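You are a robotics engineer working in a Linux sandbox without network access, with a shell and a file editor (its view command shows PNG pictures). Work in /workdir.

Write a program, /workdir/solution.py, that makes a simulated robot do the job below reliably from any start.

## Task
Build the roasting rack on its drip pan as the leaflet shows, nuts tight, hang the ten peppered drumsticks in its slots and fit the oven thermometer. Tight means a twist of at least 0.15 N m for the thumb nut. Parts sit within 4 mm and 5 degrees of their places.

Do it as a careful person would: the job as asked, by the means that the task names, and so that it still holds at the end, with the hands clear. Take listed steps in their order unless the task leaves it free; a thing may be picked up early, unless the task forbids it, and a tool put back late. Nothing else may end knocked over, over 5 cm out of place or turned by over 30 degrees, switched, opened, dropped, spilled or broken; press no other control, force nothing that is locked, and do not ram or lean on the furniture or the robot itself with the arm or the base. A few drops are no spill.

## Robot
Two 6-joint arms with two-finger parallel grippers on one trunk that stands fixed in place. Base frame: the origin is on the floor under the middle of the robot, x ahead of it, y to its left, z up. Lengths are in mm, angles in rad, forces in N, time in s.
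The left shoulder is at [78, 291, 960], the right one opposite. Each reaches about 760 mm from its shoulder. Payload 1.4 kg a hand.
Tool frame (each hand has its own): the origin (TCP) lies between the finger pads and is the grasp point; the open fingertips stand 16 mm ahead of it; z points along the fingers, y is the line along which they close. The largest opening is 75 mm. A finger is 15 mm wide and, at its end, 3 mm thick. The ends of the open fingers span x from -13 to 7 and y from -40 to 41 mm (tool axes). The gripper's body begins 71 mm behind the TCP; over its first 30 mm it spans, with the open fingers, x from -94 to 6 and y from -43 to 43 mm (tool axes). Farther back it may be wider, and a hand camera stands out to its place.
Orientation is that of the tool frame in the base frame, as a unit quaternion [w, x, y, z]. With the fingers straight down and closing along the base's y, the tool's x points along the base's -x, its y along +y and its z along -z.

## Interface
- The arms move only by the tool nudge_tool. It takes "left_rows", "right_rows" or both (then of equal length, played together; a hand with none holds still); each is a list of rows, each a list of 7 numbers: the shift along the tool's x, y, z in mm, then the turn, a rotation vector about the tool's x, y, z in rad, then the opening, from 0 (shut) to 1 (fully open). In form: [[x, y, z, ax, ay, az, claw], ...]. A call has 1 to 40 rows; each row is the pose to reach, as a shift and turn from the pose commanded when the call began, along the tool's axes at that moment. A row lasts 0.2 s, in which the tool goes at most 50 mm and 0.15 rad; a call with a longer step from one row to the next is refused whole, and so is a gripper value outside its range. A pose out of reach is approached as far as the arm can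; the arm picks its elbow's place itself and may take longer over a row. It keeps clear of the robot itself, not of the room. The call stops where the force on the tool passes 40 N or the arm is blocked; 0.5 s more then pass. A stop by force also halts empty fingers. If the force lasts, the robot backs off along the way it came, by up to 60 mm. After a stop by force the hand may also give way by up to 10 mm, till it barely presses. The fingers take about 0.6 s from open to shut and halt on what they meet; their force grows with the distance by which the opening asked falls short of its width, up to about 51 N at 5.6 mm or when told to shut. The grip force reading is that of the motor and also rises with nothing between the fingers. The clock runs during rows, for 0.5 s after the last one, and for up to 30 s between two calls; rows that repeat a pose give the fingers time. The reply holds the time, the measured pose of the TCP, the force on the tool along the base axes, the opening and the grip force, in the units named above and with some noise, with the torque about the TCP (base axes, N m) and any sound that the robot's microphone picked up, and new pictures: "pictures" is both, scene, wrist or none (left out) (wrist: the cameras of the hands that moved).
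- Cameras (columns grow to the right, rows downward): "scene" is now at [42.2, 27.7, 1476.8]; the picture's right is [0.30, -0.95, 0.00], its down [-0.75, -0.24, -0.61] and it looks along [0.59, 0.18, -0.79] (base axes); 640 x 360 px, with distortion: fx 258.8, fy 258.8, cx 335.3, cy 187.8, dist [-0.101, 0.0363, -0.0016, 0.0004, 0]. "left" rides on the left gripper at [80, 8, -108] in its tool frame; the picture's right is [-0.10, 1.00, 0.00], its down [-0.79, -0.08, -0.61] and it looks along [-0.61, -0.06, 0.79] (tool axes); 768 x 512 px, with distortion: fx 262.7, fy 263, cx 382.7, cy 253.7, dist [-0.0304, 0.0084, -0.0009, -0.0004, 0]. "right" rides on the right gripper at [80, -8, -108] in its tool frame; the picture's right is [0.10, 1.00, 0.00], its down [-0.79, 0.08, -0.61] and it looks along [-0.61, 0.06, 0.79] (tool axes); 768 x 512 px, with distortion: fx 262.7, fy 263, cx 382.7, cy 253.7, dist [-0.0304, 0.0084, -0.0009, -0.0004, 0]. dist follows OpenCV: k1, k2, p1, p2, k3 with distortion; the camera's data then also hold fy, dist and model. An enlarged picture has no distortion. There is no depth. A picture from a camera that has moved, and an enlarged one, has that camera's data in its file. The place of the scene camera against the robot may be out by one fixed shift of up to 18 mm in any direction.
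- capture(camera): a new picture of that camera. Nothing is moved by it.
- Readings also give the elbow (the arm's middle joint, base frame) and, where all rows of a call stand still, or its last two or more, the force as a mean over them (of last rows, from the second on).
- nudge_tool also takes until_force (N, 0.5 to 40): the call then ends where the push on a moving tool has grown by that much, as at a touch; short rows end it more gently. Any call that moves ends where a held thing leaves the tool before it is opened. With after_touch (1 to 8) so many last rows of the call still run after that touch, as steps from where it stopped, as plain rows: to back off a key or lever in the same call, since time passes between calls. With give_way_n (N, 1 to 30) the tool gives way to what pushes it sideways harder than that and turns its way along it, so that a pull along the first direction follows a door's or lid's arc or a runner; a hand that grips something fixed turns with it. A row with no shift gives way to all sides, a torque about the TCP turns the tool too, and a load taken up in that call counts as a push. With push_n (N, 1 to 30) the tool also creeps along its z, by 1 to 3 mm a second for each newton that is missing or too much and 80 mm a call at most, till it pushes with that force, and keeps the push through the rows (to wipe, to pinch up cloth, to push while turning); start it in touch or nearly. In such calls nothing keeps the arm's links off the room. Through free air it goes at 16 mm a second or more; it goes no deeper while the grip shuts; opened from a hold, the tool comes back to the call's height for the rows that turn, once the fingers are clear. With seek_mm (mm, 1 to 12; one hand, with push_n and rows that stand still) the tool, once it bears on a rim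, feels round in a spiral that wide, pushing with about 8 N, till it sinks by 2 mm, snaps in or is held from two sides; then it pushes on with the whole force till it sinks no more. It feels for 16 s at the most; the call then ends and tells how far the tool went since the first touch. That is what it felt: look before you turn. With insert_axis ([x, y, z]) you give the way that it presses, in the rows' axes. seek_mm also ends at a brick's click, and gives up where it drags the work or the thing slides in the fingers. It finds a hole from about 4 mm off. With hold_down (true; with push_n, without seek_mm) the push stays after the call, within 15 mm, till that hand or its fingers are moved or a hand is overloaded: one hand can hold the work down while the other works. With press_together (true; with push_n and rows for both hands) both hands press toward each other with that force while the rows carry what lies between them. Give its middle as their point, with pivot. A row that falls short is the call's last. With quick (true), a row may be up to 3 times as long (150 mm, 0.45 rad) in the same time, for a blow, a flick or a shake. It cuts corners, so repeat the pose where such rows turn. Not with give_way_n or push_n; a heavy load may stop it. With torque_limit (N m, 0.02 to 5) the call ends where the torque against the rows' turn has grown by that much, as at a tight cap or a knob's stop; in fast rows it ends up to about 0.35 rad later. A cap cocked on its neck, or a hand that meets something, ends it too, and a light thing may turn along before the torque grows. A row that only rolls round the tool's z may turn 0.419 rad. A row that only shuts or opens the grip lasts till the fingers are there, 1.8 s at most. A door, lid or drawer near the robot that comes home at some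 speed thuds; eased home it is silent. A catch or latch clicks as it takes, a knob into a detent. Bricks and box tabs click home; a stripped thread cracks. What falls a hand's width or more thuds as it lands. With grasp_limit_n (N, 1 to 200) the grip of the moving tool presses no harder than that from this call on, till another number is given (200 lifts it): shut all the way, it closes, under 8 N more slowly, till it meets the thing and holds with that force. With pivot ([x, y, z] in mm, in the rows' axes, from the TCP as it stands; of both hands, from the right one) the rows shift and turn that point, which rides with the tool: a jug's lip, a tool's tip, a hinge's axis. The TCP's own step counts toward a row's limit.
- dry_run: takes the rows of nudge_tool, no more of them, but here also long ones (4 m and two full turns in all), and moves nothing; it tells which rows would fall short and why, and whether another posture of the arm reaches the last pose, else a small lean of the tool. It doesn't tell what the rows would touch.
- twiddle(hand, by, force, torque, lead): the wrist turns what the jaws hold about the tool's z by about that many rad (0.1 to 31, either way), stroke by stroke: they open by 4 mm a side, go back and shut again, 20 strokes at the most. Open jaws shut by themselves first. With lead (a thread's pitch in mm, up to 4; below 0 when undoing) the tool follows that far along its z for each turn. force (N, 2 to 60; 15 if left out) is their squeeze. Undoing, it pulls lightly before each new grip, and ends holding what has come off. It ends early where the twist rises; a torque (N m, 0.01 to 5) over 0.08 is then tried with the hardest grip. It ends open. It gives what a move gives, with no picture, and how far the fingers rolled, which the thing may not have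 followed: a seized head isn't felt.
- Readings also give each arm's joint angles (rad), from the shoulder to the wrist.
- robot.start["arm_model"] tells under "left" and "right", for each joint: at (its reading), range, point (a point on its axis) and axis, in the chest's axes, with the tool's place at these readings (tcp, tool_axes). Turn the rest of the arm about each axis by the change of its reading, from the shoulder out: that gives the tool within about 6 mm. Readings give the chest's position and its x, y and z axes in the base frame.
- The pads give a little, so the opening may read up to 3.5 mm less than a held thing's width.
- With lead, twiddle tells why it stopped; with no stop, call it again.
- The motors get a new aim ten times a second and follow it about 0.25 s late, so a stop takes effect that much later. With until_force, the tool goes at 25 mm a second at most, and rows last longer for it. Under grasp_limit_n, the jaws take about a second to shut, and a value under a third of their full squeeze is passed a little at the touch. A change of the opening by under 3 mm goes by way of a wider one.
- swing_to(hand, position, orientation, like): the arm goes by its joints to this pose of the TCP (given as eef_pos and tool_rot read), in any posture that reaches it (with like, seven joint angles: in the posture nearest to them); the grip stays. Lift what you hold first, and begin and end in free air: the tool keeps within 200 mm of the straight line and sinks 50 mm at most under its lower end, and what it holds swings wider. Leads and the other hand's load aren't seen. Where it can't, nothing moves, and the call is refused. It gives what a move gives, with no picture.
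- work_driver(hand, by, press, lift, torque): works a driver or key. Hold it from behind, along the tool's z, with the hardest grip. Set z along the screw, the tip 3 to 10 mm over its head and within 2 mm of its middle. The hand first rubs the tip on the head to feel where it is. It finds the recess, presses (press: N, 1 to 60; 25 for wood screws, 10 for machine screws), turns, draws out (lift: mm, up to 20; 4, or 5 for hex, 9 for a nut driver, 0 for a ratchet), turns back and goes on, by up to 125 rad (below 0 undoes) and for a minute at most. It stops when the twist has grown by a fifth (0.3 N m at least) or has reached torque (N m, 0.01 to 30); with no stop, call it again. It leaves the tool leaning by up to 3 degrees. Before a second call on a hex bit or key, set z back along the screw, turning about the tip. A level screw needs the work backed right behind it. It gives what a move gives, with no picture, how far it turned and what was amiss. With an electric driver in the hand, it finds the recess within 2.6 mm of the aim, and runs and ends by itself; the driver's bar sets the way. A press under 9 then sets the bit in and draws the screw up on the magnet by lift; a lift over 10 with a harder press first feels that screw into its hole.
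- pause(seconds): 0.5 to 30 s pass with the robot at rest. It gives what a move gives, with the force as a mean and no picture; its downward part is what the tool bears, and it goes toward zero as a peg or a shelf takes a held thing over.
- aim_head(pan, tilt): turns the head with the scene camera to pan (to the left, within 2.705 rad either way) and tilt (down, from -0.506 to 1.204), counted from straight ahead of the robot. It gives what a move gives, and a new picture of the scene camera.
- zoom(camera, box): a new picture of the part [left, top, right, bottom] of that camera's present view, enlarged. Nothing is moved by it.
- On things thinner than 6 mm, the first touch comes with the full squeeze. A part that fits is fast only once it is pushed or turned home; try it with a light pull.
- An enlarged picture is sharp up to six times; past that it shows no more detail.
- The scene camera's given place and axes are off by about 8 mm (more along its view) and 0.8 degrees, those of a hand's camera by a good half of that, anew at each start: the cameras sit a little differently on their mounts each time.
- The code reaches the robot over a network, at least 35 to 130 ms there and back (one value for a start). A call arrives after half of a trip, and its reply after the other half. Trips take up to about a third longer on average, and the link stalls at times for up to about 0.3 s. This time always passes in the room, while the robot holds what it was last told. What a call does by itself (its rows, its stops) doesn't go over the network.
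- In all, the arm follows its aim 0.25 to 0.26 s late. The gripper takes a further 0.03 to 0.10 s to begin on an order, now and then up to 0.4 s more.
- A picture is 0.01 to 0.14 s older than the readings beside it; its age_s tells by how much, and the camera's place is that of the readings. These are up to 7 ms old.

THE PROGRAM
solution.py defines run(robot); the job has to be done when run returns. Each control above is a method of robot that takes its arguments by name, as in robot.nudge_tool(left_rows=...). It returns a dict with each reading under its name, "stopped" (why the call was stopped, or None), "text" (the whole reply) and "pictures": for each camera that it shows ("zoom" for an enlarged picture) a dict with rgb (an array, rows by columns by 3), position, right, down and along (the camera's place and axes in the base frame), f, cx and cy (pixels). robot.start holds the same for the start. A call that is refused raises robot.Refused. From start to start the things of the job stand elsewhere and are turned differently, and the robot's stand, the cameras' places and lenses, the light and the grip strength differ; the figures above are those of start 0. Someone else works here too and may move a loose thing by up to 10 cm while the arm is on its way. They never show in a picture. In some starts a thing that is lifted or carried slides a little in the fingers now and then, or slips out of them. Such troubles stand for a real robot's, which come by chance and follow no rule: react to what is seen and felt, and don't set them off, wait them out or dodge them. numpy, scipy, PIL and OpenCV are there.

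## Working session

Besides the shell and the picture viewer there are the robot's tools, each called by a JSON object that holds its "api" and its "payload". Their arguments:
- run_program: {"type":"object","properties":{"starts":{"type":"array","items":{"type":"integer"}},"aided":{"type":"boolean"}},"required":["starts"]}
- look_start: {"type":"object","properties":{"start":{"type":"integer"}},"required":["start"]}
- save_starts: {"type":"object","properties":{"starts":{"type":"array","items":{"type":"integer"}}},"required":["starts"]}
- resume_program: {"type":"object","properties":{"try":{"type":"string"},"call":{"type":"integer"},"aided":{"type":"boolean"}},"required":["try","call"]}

Start 0 reads:
t: 0.0
left_eef_pos: [287.0, 171.1, 1030.1]
left_tool_rot: [0.002, 0.002, 1.0, -0.003]
left_ft_force: [-0.1, -0.1, -0.2]
left_wrist_torque: [0.02, 0.04, -0.01]
left_gripper_width: 74.9
left_grip_force: 0.1
left_joint angles: [0.442, 0.119, 0.0, 1.501, 1.517, 1.566, 0.438]
left_elbow: [106.0, 277.8, 1222.1]
right_eef_pos: [280.5, -431.5, 966.0]
right_tool_rot: [-0.005, 0.002, 1.0, -0.002]
right_ft_force: [-0.1, 0.5, -0.1]
right_wrist_torque: [-0.01, 0.0, -0.01]
right_gripper_width: 74.9
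right_grip_force: 0.2
right_joint angles: [-0.457, 0.096, 0.0, 1.782, 1.271, 1.58, -0.454]
right_elbow: [101.0, -319.9, 1223.1]
chest position: [0.1, 0.1, 960.0]
chest axes: [[1.0, 0.0004, 0.0], [-0.0004, 1.0, 0.0], [0.0, 0.0, 1.0]]
head pan, tilt: [0.304, 0.909]
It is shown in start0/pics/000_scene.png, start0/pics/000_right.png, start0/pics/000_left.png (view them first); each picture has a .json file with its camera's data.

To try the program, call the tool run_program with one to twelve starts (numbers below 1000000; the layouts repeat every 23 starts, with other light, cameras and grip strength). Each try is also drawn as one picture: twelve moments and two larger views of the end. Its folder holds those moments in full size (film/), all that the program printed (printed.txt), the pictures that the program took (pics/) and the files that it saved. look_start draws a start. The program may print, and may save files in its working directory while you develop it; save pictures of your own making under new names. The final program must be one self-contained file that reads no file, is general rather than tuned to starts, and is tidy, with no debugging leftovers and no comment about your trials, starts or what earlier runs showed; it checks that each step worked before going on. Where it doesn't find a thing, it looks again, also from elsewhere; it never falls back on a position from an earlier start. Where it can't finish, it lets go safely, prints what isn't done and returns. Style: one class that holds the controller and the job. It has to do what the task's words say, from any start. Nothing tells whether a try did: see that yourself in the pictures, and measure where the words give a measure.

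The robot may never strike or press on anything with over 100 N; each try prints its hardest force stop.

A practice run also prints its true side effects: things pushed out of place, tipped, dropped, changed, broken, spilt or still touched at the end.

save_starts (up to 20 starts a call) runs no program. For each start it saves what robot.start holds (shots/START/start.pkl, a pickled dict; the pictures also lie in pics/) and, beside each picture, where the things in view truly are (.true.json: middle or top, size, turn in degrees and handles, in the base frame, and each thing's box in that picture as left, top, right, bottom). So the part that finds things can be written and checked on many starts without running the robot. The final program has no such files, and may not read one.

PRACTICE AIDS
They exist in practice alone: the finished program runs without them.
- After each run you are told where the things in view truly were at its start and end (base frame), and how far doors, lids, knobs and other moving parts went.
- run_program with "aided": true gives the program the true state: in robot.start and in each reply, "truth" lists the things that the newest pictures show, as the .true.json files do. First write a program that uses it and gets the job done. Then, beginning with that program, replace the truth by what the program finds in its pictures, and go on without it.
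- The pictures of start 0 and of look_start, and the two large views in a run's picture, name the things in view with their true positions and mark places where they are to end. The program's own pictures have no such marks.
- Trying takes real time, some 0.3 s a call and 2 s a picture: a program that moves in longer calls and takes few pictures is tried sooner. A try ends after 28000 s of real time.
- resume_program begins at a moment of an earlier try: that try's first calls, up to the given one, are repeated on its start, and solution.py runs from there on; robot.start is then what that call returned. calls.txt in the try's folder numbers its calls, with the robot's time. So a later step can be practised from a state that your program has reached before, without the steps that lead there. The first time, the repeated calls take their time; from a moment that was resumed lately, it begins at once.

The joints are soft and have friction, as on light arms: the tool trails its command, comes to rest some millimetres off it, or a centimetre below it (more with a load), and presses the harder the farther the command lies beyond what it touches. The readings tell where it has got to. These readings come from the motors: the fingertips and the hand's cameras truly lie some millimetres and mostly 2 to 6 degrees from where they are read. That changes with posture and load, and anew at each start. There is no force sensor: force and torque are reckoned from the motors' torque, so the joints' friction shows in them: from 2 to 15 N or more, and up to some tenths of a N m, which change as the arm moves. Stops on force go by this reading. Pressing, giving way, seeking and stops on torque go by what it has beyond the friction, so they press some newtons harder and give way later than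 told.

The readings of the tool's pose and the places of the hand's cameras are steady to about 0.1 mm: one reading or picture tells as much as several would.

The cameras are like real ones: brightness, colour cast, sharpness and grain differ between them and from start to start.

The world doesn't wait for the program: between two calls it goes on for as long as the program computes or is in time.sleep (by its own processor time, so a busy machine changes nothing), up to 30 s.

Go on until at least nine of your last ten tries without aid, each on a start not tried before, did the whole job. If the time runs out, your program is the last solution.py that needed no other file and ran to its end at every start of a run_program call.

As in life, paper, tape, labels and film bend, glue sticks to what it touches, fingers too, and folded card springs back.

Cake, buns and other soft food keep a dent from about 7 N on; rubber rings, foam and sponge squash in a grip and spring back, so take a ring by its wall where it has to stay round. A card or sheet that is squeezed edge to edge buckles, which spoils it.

```bash
cd /workdir; ls -laR . | head -50; cat start0/pics/*.json | head -150; nproc; free -g; python3 -V
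```

```text
.:
total 16
drwxr-xr-x  4 agent agent 4096 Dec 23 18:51 .
drwxr-xr-x 22 root  root  4096 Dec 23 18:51 ..
drwxr-xr-x  2 agent agent 4096 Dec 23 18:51 pics
drwxr-xr-x  3 agent agent 4096 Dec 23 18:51 start0

./pics:
total 8
drwxr-xr-x 2 agent agent 4096 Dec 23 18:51 .
drwxr-xr-x 4 agent agent 4096 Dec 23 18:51 ..

./start0:
total 12
drwxr-xr-x 3 agent agent 4096 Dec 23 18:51 .
drwxr-xr-x 4 agent agent 4096 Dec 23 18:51 ..
drwxr-xr-x 2 agent agent 4096 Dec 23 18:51 pics

./start0/pics:
total 1476
drwxr-xr-x 2 agent agent   4096 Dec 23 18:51 .
drwxr-xr-x 3 agent agent   4096 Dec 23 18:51 ..
-rw-r--r-- 1 agent agent    278 Jan  1  1970 000_left.json
-rw-r--r-- 1 agent agent 628586 Jan  1  1970 000_left.png
-rw-r--r-- 1 agent agent    278 Jan  1  1970 000_right.json
-rw-r--r-- 1 agent agent 485009 Jan  1  1970 000_right.png
-rw-r--r-- 1 agent agent    272 Jan  1  1970 000_scene.json
-rw-r--r-- 1 agent agent 370980 Jan  1  1970 000_scene.png
{"position": [206.9, 180.3, 1137.4], "right": [0.1018, 0.9947, -0.0062], "down": [0.7839, -0.0764, 0.6161], "along": [0.6125, -0.0675, -0.7877], "f": 262.7, "cx": 382.7, "cy": 253.7, "fy": 263.0, "dist": [-0.0304, 0.0084, -0.0009, -0.0004, 0], "model": "radial", "age_s": 0.041}{"position": [203.2, -439.7, 1075.0], "right": [-0.0928, 0.9957, -0.0037], "down": [0.7935, 0.0762, 0.6037], "along": [0.6015, 0.0532, -0.7971], "f": 262.7, "cx": 382.7, "cy": 253.7, "fy": 263.0, "dist": [-0.0304, 0.0084, -0.0009, -0.0004, 0], "model": "radial", "age_s": 0.029}{"position": [42.2, 27.7, 1476.8], "right": [0.3001, -0.9539, 0.0], "down": [-0.7529, -0.2369, -0.6141], "along": [0.5858, 0.1843, -0.7892], "f": 258.8, "cx": 335.3, "cy": 187.8, "fy": 258.8, "dist": [-0.101, 0.0363, -0.0016, 0.0004, 0], "model": "radial", "age_s": 0.025}2
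               total        used        free      shared  buff/cache   available
Mem:               3           0           3           0           0           3
Swap:              0           0           0
Python 3.13.15
```

View /workdir/start0/pics/000_scene.png

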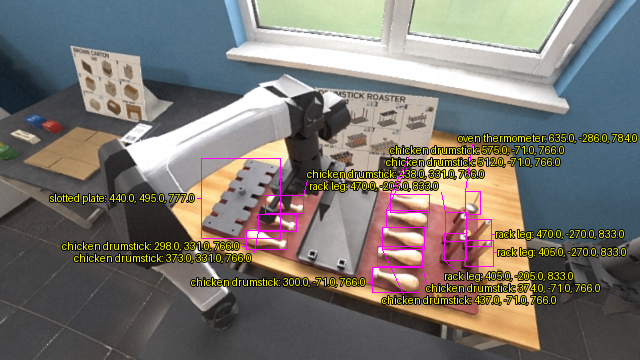

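View /workdir/start0/pics/000_left.png

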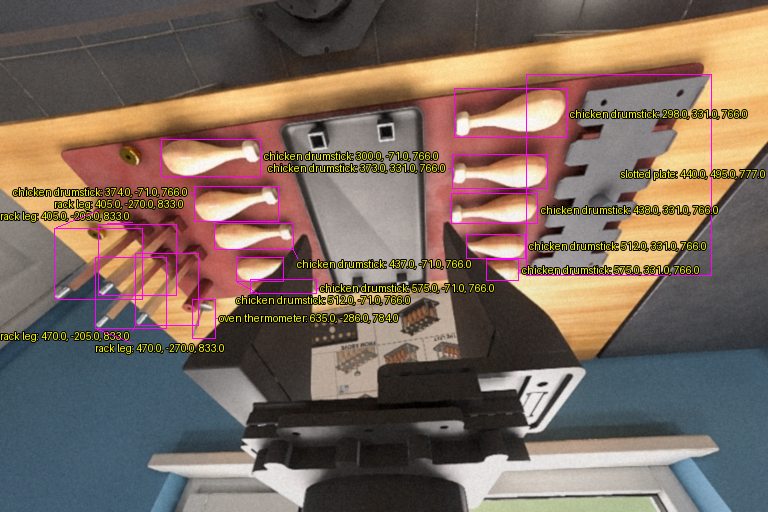

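View /workdir/start0/pics/000_right.png

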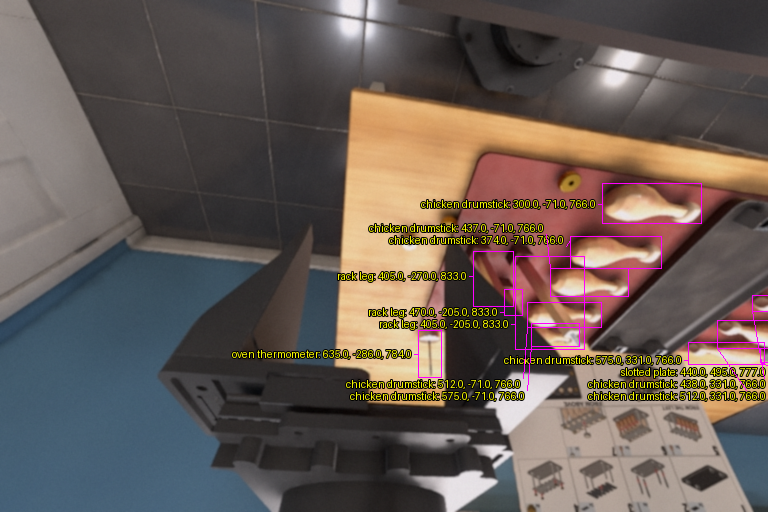

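{"api": "save_starts", "payload": {"starts": [0,1,2,3,4,5,6,7,8,9,10,11,12,13,14,15,16,17,18,19]}}

```text
shots/0: start.pkl, pics/000_scene.true.json, pics/000_right.true.json, pics/000_left.true.json
shots/1: start.pkl, pics/000_scene.true.json, pics/000_right.true.json, pics/000_left.true.json
shots/2: start.pkl, pics/000_scene.true.json, pics/000_right.true.json, pics/000_left.true.json
shots/3: start.pkl, pics/000_scene.true.json, pics/000_right.true.json, pics/000_left.true.json
shots/4: start.pkl, pics/000_scene.true.json, pics/000_right.true.json, pics/000_left.true.json
shots/5: start.pkl, pics/000_scene.true.json, pics/000_right.true.json, pics/000_left.true.json
shots/6: start.pkl, pics/000_scene.true.json, pics/000_right.true.json, pics/000_left.true.json
shots/7: start.pkl, pics/000_scene.true.json, pics/000_right.true.json, pics/000_left.true.json
shots/8: start.pkl, pics/000_scene.true.json, pics/000_right.true.json, pics/000_left.true.json
shots/9: start.pkl, pics/000_scene.true.json, pics/000_right.true.json, pics/000_left.true.json
shots/10: start.pkl, pics/000_scene.true.json, pics/000_right.true.json, pics/000_left.true.json
shots/11: start.pkl, pics/000_scene.true.json, pics/000_right.true.json, pics/000_left.true.json
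shots/12: start.pkl, pics/000_scene.true.json, pics/000_right.true.json, pics/000_left.true.json
shots/13: start.pkl, pics/000_scene.true.json, pics/000_right.true.json, pics/000_left.true.json
shots/14: start.pkl, pics/000_scene.true.json, pics/000_right.true.json, pics/000_left.true.json
shots/15: start.pkl, pics/000_scene.true.json, pics/000_right.true.json, pics/000_left.true.json
shots/16: start.pkl, pics/000_scene.true.json, pics/000_right.true.json, pics/000_left.true.json
shots/17: start.pkl, pics/000_scene.true.json, pics/000_right.true.json, pics/000_left.true.json
shots/18: start.pkl, pics/000_scene.true.json, pics/000_right.true.json, pics/000_left.true.json
shots/19: start.pkl, pics/000_scene.true.json, pics/000_right.true.json, pics/000_left.true.json
```

{"api": "look_start", "payload": {"start": 1}}

```text
t: 0.0
left_eef_pos: [322.0, 92.0, 968.9]
left_tool_rot: [0.005, 0.003, 1.0, -0.002]
left_ft_force: [-0.4, -0.2, 0.0]
left_wrist_torque: [-0.01, -0.02, -0.01]
left_gripper_width: 74.9
left_grip_force: 0.1
left_joint angles: [0.599, 0.368, 0.0, 1.429, 1.332, 1.574, 0.593]
left_elbow: [155.1, 235.0, 1206.1]
right_eef_pos: [256.9, -469.0, 966.5]
right_tool_rot: [0.0, 0.004, 1.0, -0.002]
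right_ft_force: [-0.8, -1.2, -0.7]
right_wrist_torque: [0.02, 0.02, 0.02]
right_gripper_width: 74.9
right_grip_force: 0.0
right_joint angles: [-0.611, 0.086, 0.0, 1.791, 1.264, 1.574, -0.606]
right_elbow: [95.1, -324.0, 1223.0]
chest position: [0.1, -0.0, 959.9]
chest axes: [[1.0, 0.0, 0.0], [0.0, 1.0, 0.0], [0.0, 0.0, 1.0]]
head pan, tilt: [0.099, 1.065]
pictures: runs/002_start1/pics/000_scene.png, runs/002_start1/pics/000_right.png, runs/002_start1/pics/000_left.png
```

```bash
cd /workdir; ls shots/0 shots/0/pics; cat shots/0/pics/000_scene.true.json; echo; python3 -c "
import pickle
d=pickle.load(open('shots/0/start.pkl','rb'))
for k,v in d.items():
    if k=='pictures':
        for c,p in v.items(): print(c,{a:(b if a!='rgb' else b.shape) for a,b in p.items()})
    else: print(k,v)
"
```

```text
shots/0:
pics
start.pkl

shots/0/pics:
000_left.json
000_left.png
000_left.true.json
000_right.json
000_right.png
000_right.true.json
000_scene.json
000_scene.png
000_scene.true.json
{"time_s": 0.0, "things": [{"name": "rack leg", "centre": [405.0, -205.0, 833.0], "size": [12.0, 12.0, 166.0], "yaw": -90.0, "tilt": 0, "foot_top_z": [750.0, 916.0], "box": [444, 233, 466, 260]}, {"name": "rack leg", "centre": [405.0, -270.0, 833.0], "size": [12.0, 12.0, 166.0], "yaw": -90.0, "tilt": 0, "foot_top_z": [750.0, 916.0], "box": [465, 240, 493, 266]}, {"name": "rack leg", "centre": [470.0, -205.0, 833.0], "size": [12.0, 12.0, 166.0], "yaw": -90.0, "tilt": 0, "foot_top_z": [750.0, 916.0], "box": [445, 212, 466, 241]}, {"name": "rack leg", "centre": [470.0, -270.0, 833.0], "size": [12.0, 12.0, 166.0], "yaw": -90.0, "tilt": 0, "foot_top_z": [750.0, 916.0], "box": [466, 219, 491, 246]}, {"name": "slotted plate", "centre": [440.0, 495.0, 777.0], "size": [140.0, 316.0, 30.0], "yaw": -90.0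, "tilt": 0, "foot_top_z": [762.0, 792.0], "box": [201, 158, 280, 238]}, {"name": "chicken drumstick", "centre": [298.0, 331.0, 766.0], "size": [37.0, 46.0, 130.0], "yaw": 94.0, "tilt": 93, "foot_top_z": [744.0, 789.0], "box": [246, 230, 287, 249]}, {"name": "chicken drumstick", "centre": [373.0, 331.0, 766.0], "size": [37.0, 46.0, 130.0], "yaw": 87.0, "tilt": 93, "foot_top_z": [744.0, 789.0], "box": [258, 214, 296, 231]}, {"name": "chicken drumstick", "centre": [438.0, 331.0, 766.0], "size": [37.0, 46.0, 130.0], "yaw": 92.0, "tilt": 93, "foot_top_z": [744.0, 789.0], "box": [265, 195, 303, 213]}, {"name": "chicken drumstick", "centre": [512.0, 331.0, 766.0], "size": [37.0, 46.0, 130.0], "yaw": 86.0, "tilt": 93, "foot_top_z": [744.0, 789.0]}, {"name": "chicken drumstick", "centre": [575.0, 331.0, 766.0], "size": [37.0, 46.0, 130.0], "yaw": 93.0, "tilt": 93, "foot_top_z": [744.0, 789.0]}, {"name": "chicken drumstick", "centre": [300.0, -71.0, 766.0], "size": [37.0, 46.0, 130.0], "yaw": -92.0, "tilt": 93, "foot_top_z": [744.0, 789.0], "box": [372, 267, 419, 292]}, {"name": "chicken drumstick", "centre": [374.0, -71.0, 766.0], "size": [37.0, 46.0, 130.0], "yaw": -86.0, "tilt": 93, "foot_top_z": [744.0, 789.0], "box": [377, 246, 422, 266]}, {"name": "chicken drumstick", "centre": [437.0, -71.0, 766.0], "size": [37.0, 46.0, 130.0], "yaw": -93.0, "tilt": 93, "foot_top_z": [744.0, 789.0], "box": [382, 227, 424, 249]}, {"name": "chicken drumstick", "centre": [512.0, -71.0, 766.0], "size": [37.0, 46.0, 130.0], "yaw": -87.0, "tilt": 93, "foot_top_z": [744.0, 789.0], "box": [386, 210, 427, 227]}, {"name": "chicken drumstick", "centre": [575.0, -71.0, 766.0], "size": [37.0, 46.0, 130.0], "yaw": -94.0, "tilt": 93, "foot_top_z": [744.0, 789.0], "box": [390, 194, 429, 212]}, {"name": "oven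 thermometer", "centre": [635.0, -286.0, 784.0], "size": [44.0, 44.0, 80.0], "yaw": -63.0, "tilt": 163, "foot_top_z": [737.0, 831.0], "box": [465, 191, 480, 214]}]}
stopped None
text t: 0.0
left_eef_pos: [287.0, 171.1, 1030.1]
left_tool_rot: [0.002, 0.002, 1.0, -0.003]
left_ft_force: [-0.1, -0.1, -0.2]
left_wrist_torque: [0.02, 0.04, -0.01]
left_gripper_width: 74.9
left_grip_force: 0.1
left_joint angles: [0.442, 0.119, 0.0, 1.501, 1.517, 1.566, 0.438]
left_elbow: [106.0, 277.8, 1222.1]
right_eef_pos: [280.5, -431.5, 966.0]
right_tool_rot: [-0.005, 0.002, 1.0, -0.002]
right_ft_force: [-0.1, 0.5, -0.1]
right_wrist_torque: [-0.01, 0.0, -0.01]
right_gripper_width: 74.9
right_grip_force: 0.2
right_joint angles: [-0.457, 0.096, 0.0, 1.782, 1.271, 1.58, -0.454]
right_elbow: [101.0, -319.9, 1223.1]
chest position: [0.1, 0.1, 960.0]
chest axes: [[1.0, 0.0004, 0.0], [-0.0004, 1.0, 0.0], [0.0, 0.0, 1.0]]
head pan, tilt: [0.304, 0.909]
t 0.0
left_eef_pos [287.0, 171.1, 1030.1]
left_tool_rot [0.002, 0.002, 1.0, -0.003]
left_ft_force [-0.1, -0.1, -0.2]
left_wrist_torque [0.02, 0.04, -0.01]
left_gripper_width 74.9
left_grip_force 0.1
left_joint angles [0.442, 0.119, 0.0, 1.501, 1.517, 1.566, 0.438]
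left_elbow [106.0, 277.8, 1222.1]
right_eef_pos [280.5, -431.5, 966.0]
right_tool_rot [-0.005, 0.002, 1.0, -0.002]
right_ft_force [-0.1, 0.5, -0.1]
right_wrist_torque [-0.01, 0.0, -0.01]
right_gripper_width 74.9
right_grip_force 0.2
right_joint angles [-0.457, 0.096, 0.0, 1.782, 1.271, 1.58, -0.454]
right_elbow [101.0, -319.9, 1223.1]
chest position [0.1, 0.1, 960.0]
chest axes [[1.0, 0.0004, 0.0], [-0.0004, 1.0, 0.0], [0.0, 0.0, 1.0]]
head pan, tilt [0.304, 0.909]
scene {'position': array([  42.2,   27.7, 1476.8]), 'right': array([ 0.3001, -0.9539,  0.    ]), 'down': array([-0.7529, -0.2369, -0.6141]), 'along': array([ 0.5858,  0.1843, -0.7892]), 'f': 258.8, 'cx': 335.3, 'cy': 187.8, 'fy': 258.8, 'dist': array([-0.101 ,  0.0363, -0.0016,  0.0004,  0.    ]), 'model': 'radial', 'age_s': 0.025, 'rgb': (360, 640, 3)}
right {'position': array([ 203.2, -439.7, 1075. ]), 'right': array([-0.0928,  0.9957, -0.0037]), 'down': array([0.7935, 0.0762, 0.6037]), 'along': array([ 0.6015,  0.0532, -0.7971]), 'f': 262.7, 'cx': 382.7, 'cy': 253.7, 'fy': 263.0, 'dist': array([-0.0304,  0.0084, -0.0009, -0.0004,  0.    ]), 'model': 'radial', 'age_s': 0.029, 'rgb': (512, 768, 3)}
left {'position': array([ 206.9,  180.3, 1137.4]), 'right': array([ 0.1018,  0.9947, -0.0062]), 'down': array([ 0.7839, -0.0764,  0.6161]), 'along': array([ 0.6125, -0.0675, -0.7877]), 'f': 262.7, 'cx': 382.7, 'cy': 253.7, 'fy': 263.0, 'dist': array([-0.0304,  0.0084, -0.0009, -0.0004,  0.    ]), 'model': 'radial', 'age_s': 0.041, 'rgb': (512, 768, 3)}
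arm_model {'left': {'at': [0.44192, 0.11816, 0.0, 1.50029, 1.51652, 1.56591, 0.43878], 'range': [[-2.58309, 3.01942], [-1.53589, 2.05949], [0.0, 0.0], [0.03491, 3.05433], [-1.53589, 1.53589], [0.03491, 3.10669], [-2.05949, 2.05949]], 'point': [[60.0, 300.0, -40.9], [78.1, 291.4, 0.0], [78.1, 291.4, 0.0], [106.2, 278.1, 262.2], [330.0, 172.3, 310.4], [366.2, 155.2, 236.7], [330.6, 171.8, 201.1]], 'axis': [[0.0, 0.0, -1.0], [0.4276, 0.904, 0.0], [0.0, 0.0, 0.0], [0.4276, 0.904, 0.0], [0.4276, 0.904, 0.0], [0.9039, -0.4276, 0.0066], [-0.0039, 0.0073, 1.0]], 'slides': [False, False, False, False, False, False, False], 'tcp': [287.1, 171.0, 70.0], 'tool_axes': [[-1.0, 0.0031, -0.0039], [0.0031, 1.0, -0.0072], [0.0039, -0.0073, -1.0]]}, 'right': {'at': [-0.45745, 0.09669, 0.0, 1.78146, 1.27043, 1.58005, -0.45396], 'range': [[-2.58309, 3.01942], [-1.53589, 2.05949], [0.0, 0.0], [0.03491, 3.05433], [-1.53589, 1.53589], [0.03491, 3.10669], [-2.05949, 2.05949]], 'point': [[60.0, -300.0, -40.9], [78.0, -308.8, 0.0], [78.0, -308.8, 0.0], [100.8, -320.1, 262.8], [326.6, -431.2, 245.8], [361.6, -448.5, 171.6], [325.8, -431.2, 136.5]], 'axis': [[0.0, 0.0, 1.0], [0.4416, 0.8972, 0.0], [0.0, 0.0, 0.0], [0.4416, 0.8972, 0.0], [0.4416, 0.8972, 0.0], [-0.8972, 0.4416, 0.007], [-0.0103, -0.0052, -0.9999]], 'slides': [False, False, False, False, False, False, False], 'tcp': [280.4, -431.7, 6.0], 'tool_axes': [[-0.9999, 0.0034, 0.0103], [0.0033, 1.0, -0.0052], [-0.0103, -0.0052, -0.9999]]}}
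```

View /workdir/runs/002_start1/pics/000_scene.png

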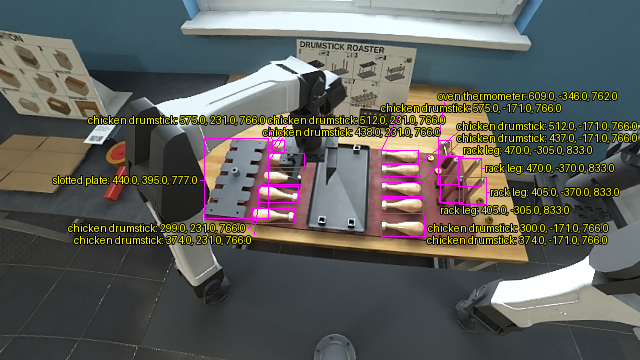

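```bash
cd /workdir; python3 -c "
import json,pickle
for s in range(20):
    T={}
    for c in ['scene','left','right']:
        for t in json.load(open(f'shots/{s}/pics/000_{c}.true.json'))['things']:
            T[(t['name'],tuple(t['centre']))]=t
    d=pickle.load(open(f'shots/{s}/start.pkl','rb'))
    print(s,d['chest position'],d['chest axes'][0],d['head pan, tilt'],d['left_eef_pos'],d['right_eef_pos'])
    for n in sorted(set(k[0] for k in T)):
        print('   ',n,[(k[1],T[k]['yaw'],T[k]['tilt']) if n!='chicken drumstick' else k[1][:2] for k in T if k[0]==n])
"
python3 -c "
from PIL import Image
ims=[Image.open(f'/workdir/shots/{s}/pics/000_scene.png') for s in range(20)]
for j in range(2):
    M=Image.new('RGB',(640*3,360*4))
    for i,im in enumerate(ims[j*12:j*12+12]): M.paste(im,((i%3)*640,(i//3)*360))
    M.save(f'/tmp/m{j}.png')
"
```

```text
0 [0.1, 0.1, 960.0] [1.0, 0.0004, 0.0] [0.304, 0.909] [287.0, 171.1, 1030.1] [280.5, -431.5, 966.0]
    chicken drumstick [(298.0, 331.0), (373.0, 331.0), (438.0, 331.0), (512.0, 331.0), (575.0, 331.0), (300.0, -71.0), (374.0, -71.0), (437.0, -71.0), (512.0, -71.0), (575.0, -71.0)]
    oven thermometer [((635.0, -286.0, 784.0), -63.0, 163)]
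    rack leg [((405.0, -205.0, 833.0), -90.0, 0), ((405.0, -270.0, 833.0), -90.0, 0), ((470.0, -205.0, 833.0), -90.0, 0), ((470.0, -270.0, 833.0), -90.0, 0)]
    slotted plate [((440.0, 495.0, 777.0), -90.0, 0)]
1 [0.1, -0.0, 959.9] [1.0, 0.0, 0.0] [0.099, 1.065] [322.0, 92.0, 968.9] [256.9, -469.0, 966.5]
    chicken drumstick [(299.0, 231.0), (374.0, 231.0), (438.0, 231.0), (512.0, 231.0), (575.0, 231.0), (300.0, -171.0), (374.0, -171.0), (437.0, -171.0), (512.0, -171.0), (575.0, -171.0)]
    oven thermometer [((609.0, -346.0, 762.0), 93.0, 90)]
    rack leg [((405.0, -305.0, 833.0), -90.0, 0), ((405.0, -370.0, 833.0), -90.0, 0), ((470.0, -305.0, 833.0), -90.0, 0), ((470.0, -370.0, 833.0), -90.0, 0)]
    slotted plate [((440.0, 395.0, 777.0), -90.0, 0)]
2 [-0.1, -0.0, 959.9] [1.0, 0.0004, 0.0] [0.19, 1.065] [349.6, 192.9, 968.6] [278.1, -438.6, 1007.0]
    chicken drumstick [(298.0, 331.0), (373.0, 331.0), (438.0, 331.0), (512.0, 331.0), (575.0, 331.0), (300.0, -71.0), (374.0, -71.0), (437.0, -71.0), (512.0, -71.0), (575.0, -71.0)]
    oven thermometer [((635.0, -196.0, 758.0), -168.0, 65)]
    rack leg [((405.0, -205.0, 833.0), -90.0, 0), ((405.0, -270.0, 833.0), -90.0, 0), ((470.0, -205.0, 833.0), -90.0, 0), ((470.0, -270.0, 833.0), -90.0, 0)]
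    slotted plate [((440.0, 495.0, 777.0), -90.0, 0)]
3 [0.0, -0.1, 959.8] [1.0, 0.0, 0.0] [0.012, 1.079] [320.3, 92.6, 969.2] [247.3, -477.9, 966.5]
    chicken drumstick [(299.0, 231.0), (374.0, 231.0), (438.0, 231.0), (512.0, 231.0), (575.0, 231.0), (300.0, -171.0), (374.0, -171.0), (437.0, -171.0), (512.0, -171.0), (575.0, -171.0)]
    oven thermometer [((619.0, -311.0, 758.0), 84.0, 65)]
    rack leg [((405.0, -305.0, 833.0), -90.0, 0), ((405.0, -370.0, 833.0), -90.0, 0), ((470.0, -305.0, 833.0), -90.0, 0), ((470.0, -370.0, 833.0), -90.0, 0)]
    slotted plate [((440.0, 395.0, 777.0), -90.0, 0)]
4 [0.0, -0.1, 960.1] [1.0, 0.0, 0.0] [0.204, 1.077] [255.7, 92.5, 1007.5] [266.3, -455.5, 1016.7]
    chicken drumstick [(299.0, 281.0), (374.0, 281.0), (438.0, 281.0), (512.0, 281.0), (575.0, 281.0), (300.0, -121.0), (374.0, -121.0), (437.0, -121.0), (512.0, -121.0), (575.0, -121.0)]
    oven thermometer [((530.0, -255.0, 772.0), -51.0, 90)]
    rack leg [((405.0, -255.0, 833.0), -90.0, 0), ((405.0, -320.0, 833.0), -90.0, 0), ((470.0, -255.0, 833.0), -90.0, 0), ((470.0, -320.0, 833.0), -90.0, 0)]
    slotted plate [((440.0, 445.0, 777.0), -90.0, 0)]
5 [0.0, 0.1, 960.1] [1.0, 0.0, 0.0] [0.016, 1.03] [336.6, 203.5, 968.4] [279.5, -434.1, 964.9]
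    chicken drumstick [(349.0, 331.0), (424.0, 331.0), (488.0, 331.0), (562.0, 331.0), (625.0, 331.0), (350.0, -71.0), (424.0, -71.0), (487.0, -71.0), (562.0, -71.0), (625.0, -71.0)]
    oven thermometer [((289.0, -444.0, 780.0), 160.0, 180)]
    rack leg [((455.0, -205.0, 833.0), -90.0, 0), ((455.0, -270.0, 833.0), -90.0, 0), ((520.0, -205.0, 833.0), -90.0, 0), ((520.0, -270.0, 833.0), -90.0, 0)]
    slotted plate [((490.0, 495.0, 777.0), -90.0, 0)]
6 [0.2, -0.0, 960.1] [1.0, 0.0, 0.0] [0.166, 1.112] [313.7, 113.3, 968.8] [302.8, -141.5, 967.8]
    chicken drumstick [(249.0, 231.0), (324.0, 231.0), (388.0, 231.0), (462.0, 231.0), (525.0, 231.0), (250.0, -171.0), (324.0, -171.0), (387.0, -171.0), (462.0, -171.0), (525.0, -171.0)]
    oven thermometer [((541.0, -346.0, 772.0), 150.0, 90)]
    rack leg [((355.0, -305.0, 833.0), -90.0, 0), ((355.0, -370.0, 833.0), -90.0, 0), ((420.0, -305.0, 833.0), -90.0, 0), ((420.0, -370.0, 833.0), -90.0, 0)]
    slotted plate [((390.0, 395.0, 777.0), -90.0, 0)]
7 [0.1, -0.1, 960.1] [1.0, 0.0004, 0.0] [0.374, 1.147] [314.4, 239.7, 1005.4] [284.6, -424.9, 965.7]
    chicken drumstick [(248.0, 331.0), (323.0, 331.0), (388.0, 331.0), (462.0, 331.0), (525.0, 331.0), (250.0, -71.0), (324.0, -71.0), (387.0, -71.0), (462.0, -71.0), (525.0, -71.0)]
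    oven thermometer [((269.0, -222.0, 772.0), 85.0, 90)]
    rack leg [((355.0, -205.0, 833.0), -90.0, 0), ((355.0, -270.0, 833.0), -90.0, 0), ((420.0, -205.0, 833.0), -90.0, 0), ((420.0, -270.0, 833.0), -90.0, 0)]
    slotted plate [((390.0, 495.0, 777.0), -90.0, 0)]
8 [0.0, -0.0, 959.9] [1.0, 0.0, 0.0] [-0.017, 1.03] [305.6, 134.2, 995.3] [249.0, -475.7, 1020.6]
    chicken drumstick [(349.0, 231.0), (424.0, 231.0), (488.0, 231.0), (562.0, 231.0), (625.0, 231.0), (350.0, -171.0), (424.0, -171.0), (487.0, -171.0), (562.0, -171.0), (625.0, -171.0)]
    oven thermometer [((669.0, -457.0, 780.0), -22.0, 180)]
    rack leg [((455.0, -305.0, 833.0), -90.0, 0), ((455.0, -370.0, 833.0), -90.0, 0), ((520.0, -305.0, 833.0), -90.0, 0), ((520.0, -370.0, 833.0), -90.0, 0)]
    slotted plate [((490.0, 395.0, 777.0), -90.0, 0)]
9 [0.0, -0.1, 960.2] [1.0, 0.0, 0.0] [-0.028, 1.004] [266.9, 68.1, 968.0] [246.1, -481.0, 1002.8]
    chicken drumstick [(349.0, 231.0), (424.0, 231.0), (488.0, 231.0), (562.0, 231.0), (625.0, 231.0), (350.0, -171.0), (424.0, -171.0), (487.0, -171.0), (562.0, -171.0), (625.0, -171.0)]
    oven thermometer [((657.0, -372.0, 758.0), -72.0, 65)]
    rack leg [((455.0, -305.0, 833.0), -90.0, 0), ((455.0, -370.0, 833.0), -90.0, 0), ((520.0, -305.0, 833.0), -90.0, 0), ((520.0, -370.0, 833.0), -90.0, 0)]
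    slotted plate [((490.0, 395.0, 777.0), -90.0, 0)]
10 [-0.1, -0.0, 960.0] [1.0, 0.0, 0.0] [0.068, 0.991] [271.1, 47.1, 992.0] [227.7, -500.6, 966.2]
    chicken drumstick [(349.0, 181.0), (424.0, 181.0), (488.0, 181.0), (562.0, 181.0), (625.0, 181.0), (350.0, -221.0), (424.0, -221.0), (487.0, -221.0), (562.0, -221.0), (625.0, -221.0)]
    oven thermometer [((781.0, -470.0, 780.0), 154.0, 180)]
    rack leg [((455.0, -355.0, 833.0), -90.0, 0), ((455.0, -420.0, 833.0), -90.0, 0), ((520.0, -355.0, 833.0), -90.0, 0), ((520.0, -420.0, 833.0), -90.0, 0)]
    slotted plate [((490.0, 345.0, 777.0), -90.0, 0)]
11 [0.0, -0.0, 960.1] [1.0, 0.0, 0.0] [0.044, 1.059] [266.0, 57.6, 968.5] [321.6, -228.6, 967.9]
    chicken drumstick [(349.0, 181.0), (424.0, 181.0), (488.0, 181.0), (562.0, 181.0), (625.0, 181.0), (350.0, -221.0), (424.0, -221.0), (487.0, -221.0), (562.0, -221.0), (625.0, -221.0)]
    oven thermometer [((324.0, -424.0, 762.0), -68.0, 90)]
    rack leg [((455.0, -355.0, 833.0), -90.0, 0), ((455.0, -420.0, 833.0), -90.0, 0), ((520.0, -355.0, 833.0), -90.0, 0), ((520.0, -420.0, 833.0), -90.0, 0)]
    slotted plate [((490.0, 345.0, 777.0), -90.0, 0)]
12 [-0.0, -0.0, 960.2] [1.0, 0.0, 0.0] [0.045, 0.986] [270.7, 8.9, 994.4] [213.1, -513.0, 966.3]
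    chicken drumstick [(349.0, 131.0), (424.0, 131.0), (488.0, 131.0), (562.0, 131.0), (625.0, 131.0), (350.0, -271.0), (424.0, -271.0), (487.0, -271.0), (562.0, -271.0), (625.0, -271.0)]
    oven thermometer [((326.0, -383.0, 772.0), 160.0, 90)]
    rack leg [((455.0, -405.0, 833.0), -90.0, 0), ((455.0, -470.0, 833.0), -90.0, 0), ((520.0, -405.0, 833.0), -90.0, 0), ((520.0, -470.0, 833.0), -90.0, 0)]
    slotted plate [((490.0, 295.0, 777.0), -90.0, 0)]
13 [0.0, -0.0, 960.1] [1.0, 0.0004, 0.0] [-0.045, 1.025] [251.2, 102.9, 1016.0] [257.9, -468.9, 965.5]
    chicken drumstick [(348.0, 231.0), (423.0, 231.0), (488.0, 231.0), (562.0, 231.0), (625.0, 231.0), (350.0, -171.0), (424.0, -171.0), (488.0, -171.0), (562.0, -171.0), (625.0, -171.0)]
    oven thermometer [((496.0, -505.0, 780.0), -123.0, 180)]
    rack leg [((455.0, -305.0, 833.0), -90.0, 0), ((455.0, -370.0, 833.0), -90.0, 0), ((520.0, -305.0, 833.0), -90.0, 0), ((520.0, -370.0, 833.0), -90.0, 0)]
    slotted plate [((490.0, 395.0, 777.0), -90.0, 0)]
14 [0.2, -0.1, 960.1] [1.0, 0.0, 0.0] [-0.122, 1.119] [314.0, 111.2, 968.5] [341.0, -198.0, 968.3]
    chicken drumstick [(299.0, 181.0), (374.0, 181.0), (438.0, 181.0), (512.0, 181.0), (575.0, 181.0), (300.0, -221.0), (374.0, -221.0), (437.0, -221.0), (512.0, -221.0), (575.0, -221.0)]
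    oven thermometer [((269.0, -382.0, 758.0), 86.0, 65)]
    rack leg [((405.0, -355.0, 833.0), -90.0, 0), ((405.0, -420.0, 833.0), -90.0, 0), ((470.0, -355.0, 833.0), -90.0, 0), ((470.0, -420.0, 833.0), -90.0, 0)]
    slotted plate [((440.0, 345.0, 777.0), -90.0, 0)]
15 [0.1, -0.1, 960.2] [1.0, 0.0, 0.0] [-0.255, 0.915] [295.8, 408.3, 964.1] [217.7, -509.8, 966.6]
    chicken drumstick [(349.0, 131.0), (424.0, 131.0), (488.0, 131.0), (562.0, 131.0), (625.0, 131.0), (350.0, -271.0), (424.0, -271.0), (487.0, -271.0), (562.0, -271.0), (625.0, -271.0)]
    oven thermometer [((571.0, -380.0, 772.0), -114.0, 90)]
    rack leg [((455.0, -405.0, 833.0), -90.0, 0), ((455.0, -470.0, 833.0), -90.0, 0), ((520.0, -405.0, 833.0), -90.0, 0), ((520.0, -470.0, 833.0), -90.0, 0)]
    slotted plate [((490.0, 295.0, 777.0), -90.0, 0)]
16 [0.2, -0.1, 960.0] [1.0, 0.0, 0.0] [-0.122, 1.037] [266.2, 55.5, 1005.0] [239.8, -490.1, 1004.3]
    chicken drumstick [(349.0, 181.0), (424.0, 181.0), (488.0, 181.0), (562.0, 181.0), (625.0, 181.0), (350.0, -221.0), (424.0, -221.0), (487.0, -221.0), (562.0, -221.0), (625.0, -221.0)]
    oven thermometer [((766.0, -437.0, 752.0), -114.0, 73)]
    rack leg [((455.0, -355.0, 833.0), -90.0, 0), ((455.0, -420.0, 833.0), -90.0, 0), ((520.0, -355.0, 833.0), -90.0, 0), ((520.0, -420.0, 833.0), -90.0, 0)]
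    slotted plate [((490.0, 345.0, 777.0), -90.0, 0)]
17 [-0.1, 0.1, 960.0] [1.0, 0.0, 0.0] [0.017, 1.025] [316.6, 102.3, 968.8] [253.5, -470.1, 966.6]
    chicken drumstick [(349.0, 231.0), (424.0, 231.0), (488.0, 231.0), (562.0, 231.0), (625.0, 231.0), (350.0, -171.0), (424.0, -171.0), (487.0, -171.0), (562.0, -171.0), (625.0, -171.0)]
    oven thermometer [((683.0, -329.0, 784.0), 145.0, 160)]
    rack leg [((455.0, -305.0, 833.0), -90.0, 0), ((455.0, -370.0, 833.0), -90.0, 0), ((520.0, -305.0, 833.0), -90.0, 0), ((520.0, -370.0, 833.0), -90.0, 0)]
    slotted plate [((490.0, 395.0, 777.0), -90.0, 0)]
18 [0.1, -0.2, 960.0] [1.0, 0.0, 0.0] [0.136, 0.977] [303.0, 139.2, 968.6] [270.0, -453.3, 965.8]
    chicken drumstick [(249.0, 281.0), (324.0, 281.0), (388.0, 281.0), (462.0, 281.0), (525.0, 281.0), (250.0, -121.0), (324.0, -121.0), (387.0, -121.0), (462.0, -121.0), (525.0, -121.0)]
    oven thermometer [((606.0, -130.0, 762.0), 46.0, 90)]
    rack leg [((355.0, -255.0, 833.0), -90.0, 0), ((355.0, -320.0, 833.0), -90.0, 0), ((420.0, -255.0, 833.0), -90.0, 0), ((420.0, -320.0, 833.0), -90.0, 0)]
    slotted plate [((390.0, 445.0, 777.0), -90.0, 0)]
19 [0.1, -0.0, 960.0] [1.0, 0.0, 0.0] [0.005, 1.049] [323.7, 92.6, 968.1] [327.8, -219.4, 967.8]
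    chicken drumstick [(349.0, 181.0), (424.0, 181.0), (488.0, 181.0), (562.0, 181.0), (625.0, 181.0), (350.0, -221.0), (424.0, -221.0), (487.0, -221.0), (562.0, -221.0), (625.0, -221.0)]
    oven thermometer [((670.0, -356.0, 758.0), 7.0, 65)]
    rack leg [((455.0, -355.0, 833.0), -90.0, 0), ((455.0, -420.0, 833.0), -90.0, 0), ((520.0, -355.0, 833.0), -90.0, 0), ((520.0, -420.0, 833.0), -90.0, 0)]
    slotted plate [((490.0, 345.0, 777.0), -90.0, 0)]
```

View /tmp/m0.png

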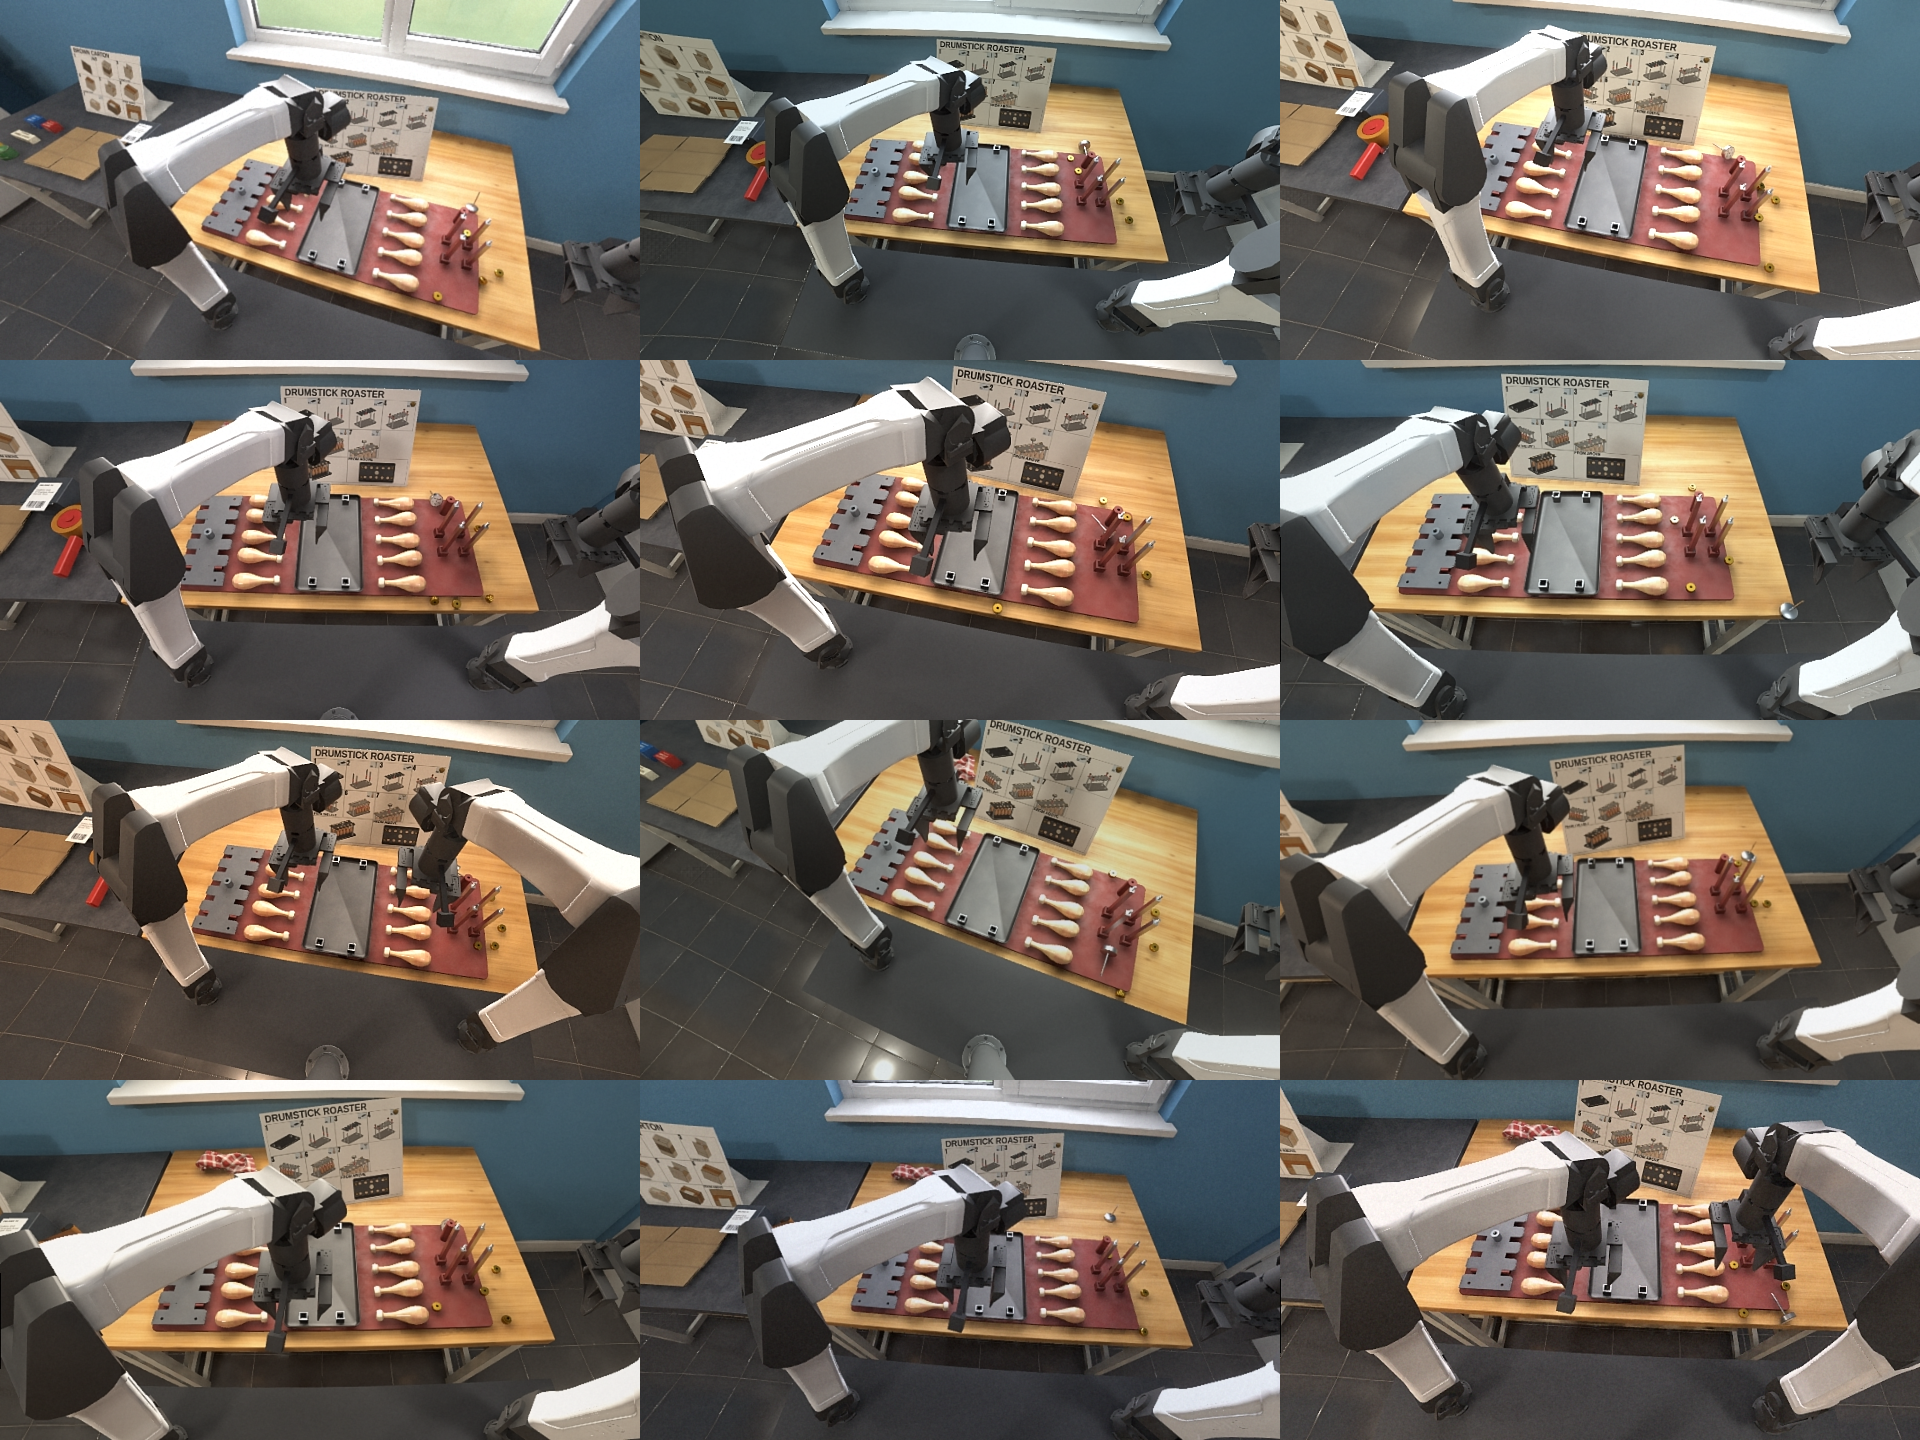

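```bash
cd /workdir; cat > solution.py <<'EOF'
import numpy as np, pickle
from scipy.spatial.transform import Rotation as Rot
from PIL import Image

def R_of(q): return Rot.from_quat([q[1],q[2],q[3],q[0]]).as_matrix()
def run(robot):
    s=robot.start
    print([k for k in s]); print(s.get('truth'))
    r=robot.nudge_tool(left_rows=[[0,0,-30,0,0,0,1]]+[[10*i,40*i,-30,0,0,0,1] for i in range(1,11)])
    print(r['text'])
    r=robot.aim_head(pan=0.1,tilt=0.75)
    print(r['text'])
    p=r['pictures']['scene']
    def proj(X):
        d=np.array(X)-p['position']; z=d@p['along']
        return p['cx']+p['f']*(d@p['right'])/z, p['cy']+p['f']*(d@p['down'])/z
    for name,X,w in [('leaf',[800,100,880],85),('l1',[800,170,950],45),('l2',[800,20,950],45),('l3',[780,170,850],45),('l4',[780,20,850],45),('pan',[440,130,760],80),('plate',[440,495,770],80),('legs',[470,-240,800],80)]:
        u,v=proj(X)
        z=robot.zoom(camera='scene',box=[int(u-w),int(v-w*0.75),int(u+w),int(v+w*0.75)])
        print(name,z['text'],{k:(x if k!='rgb' else x.shape) for k,x in z['pictures']['zoom'].items()})
        Image.fromarray(z['pictures']['zoom']['rgb']).save(name+'.png')
EOF
```

```text
(no output)
```

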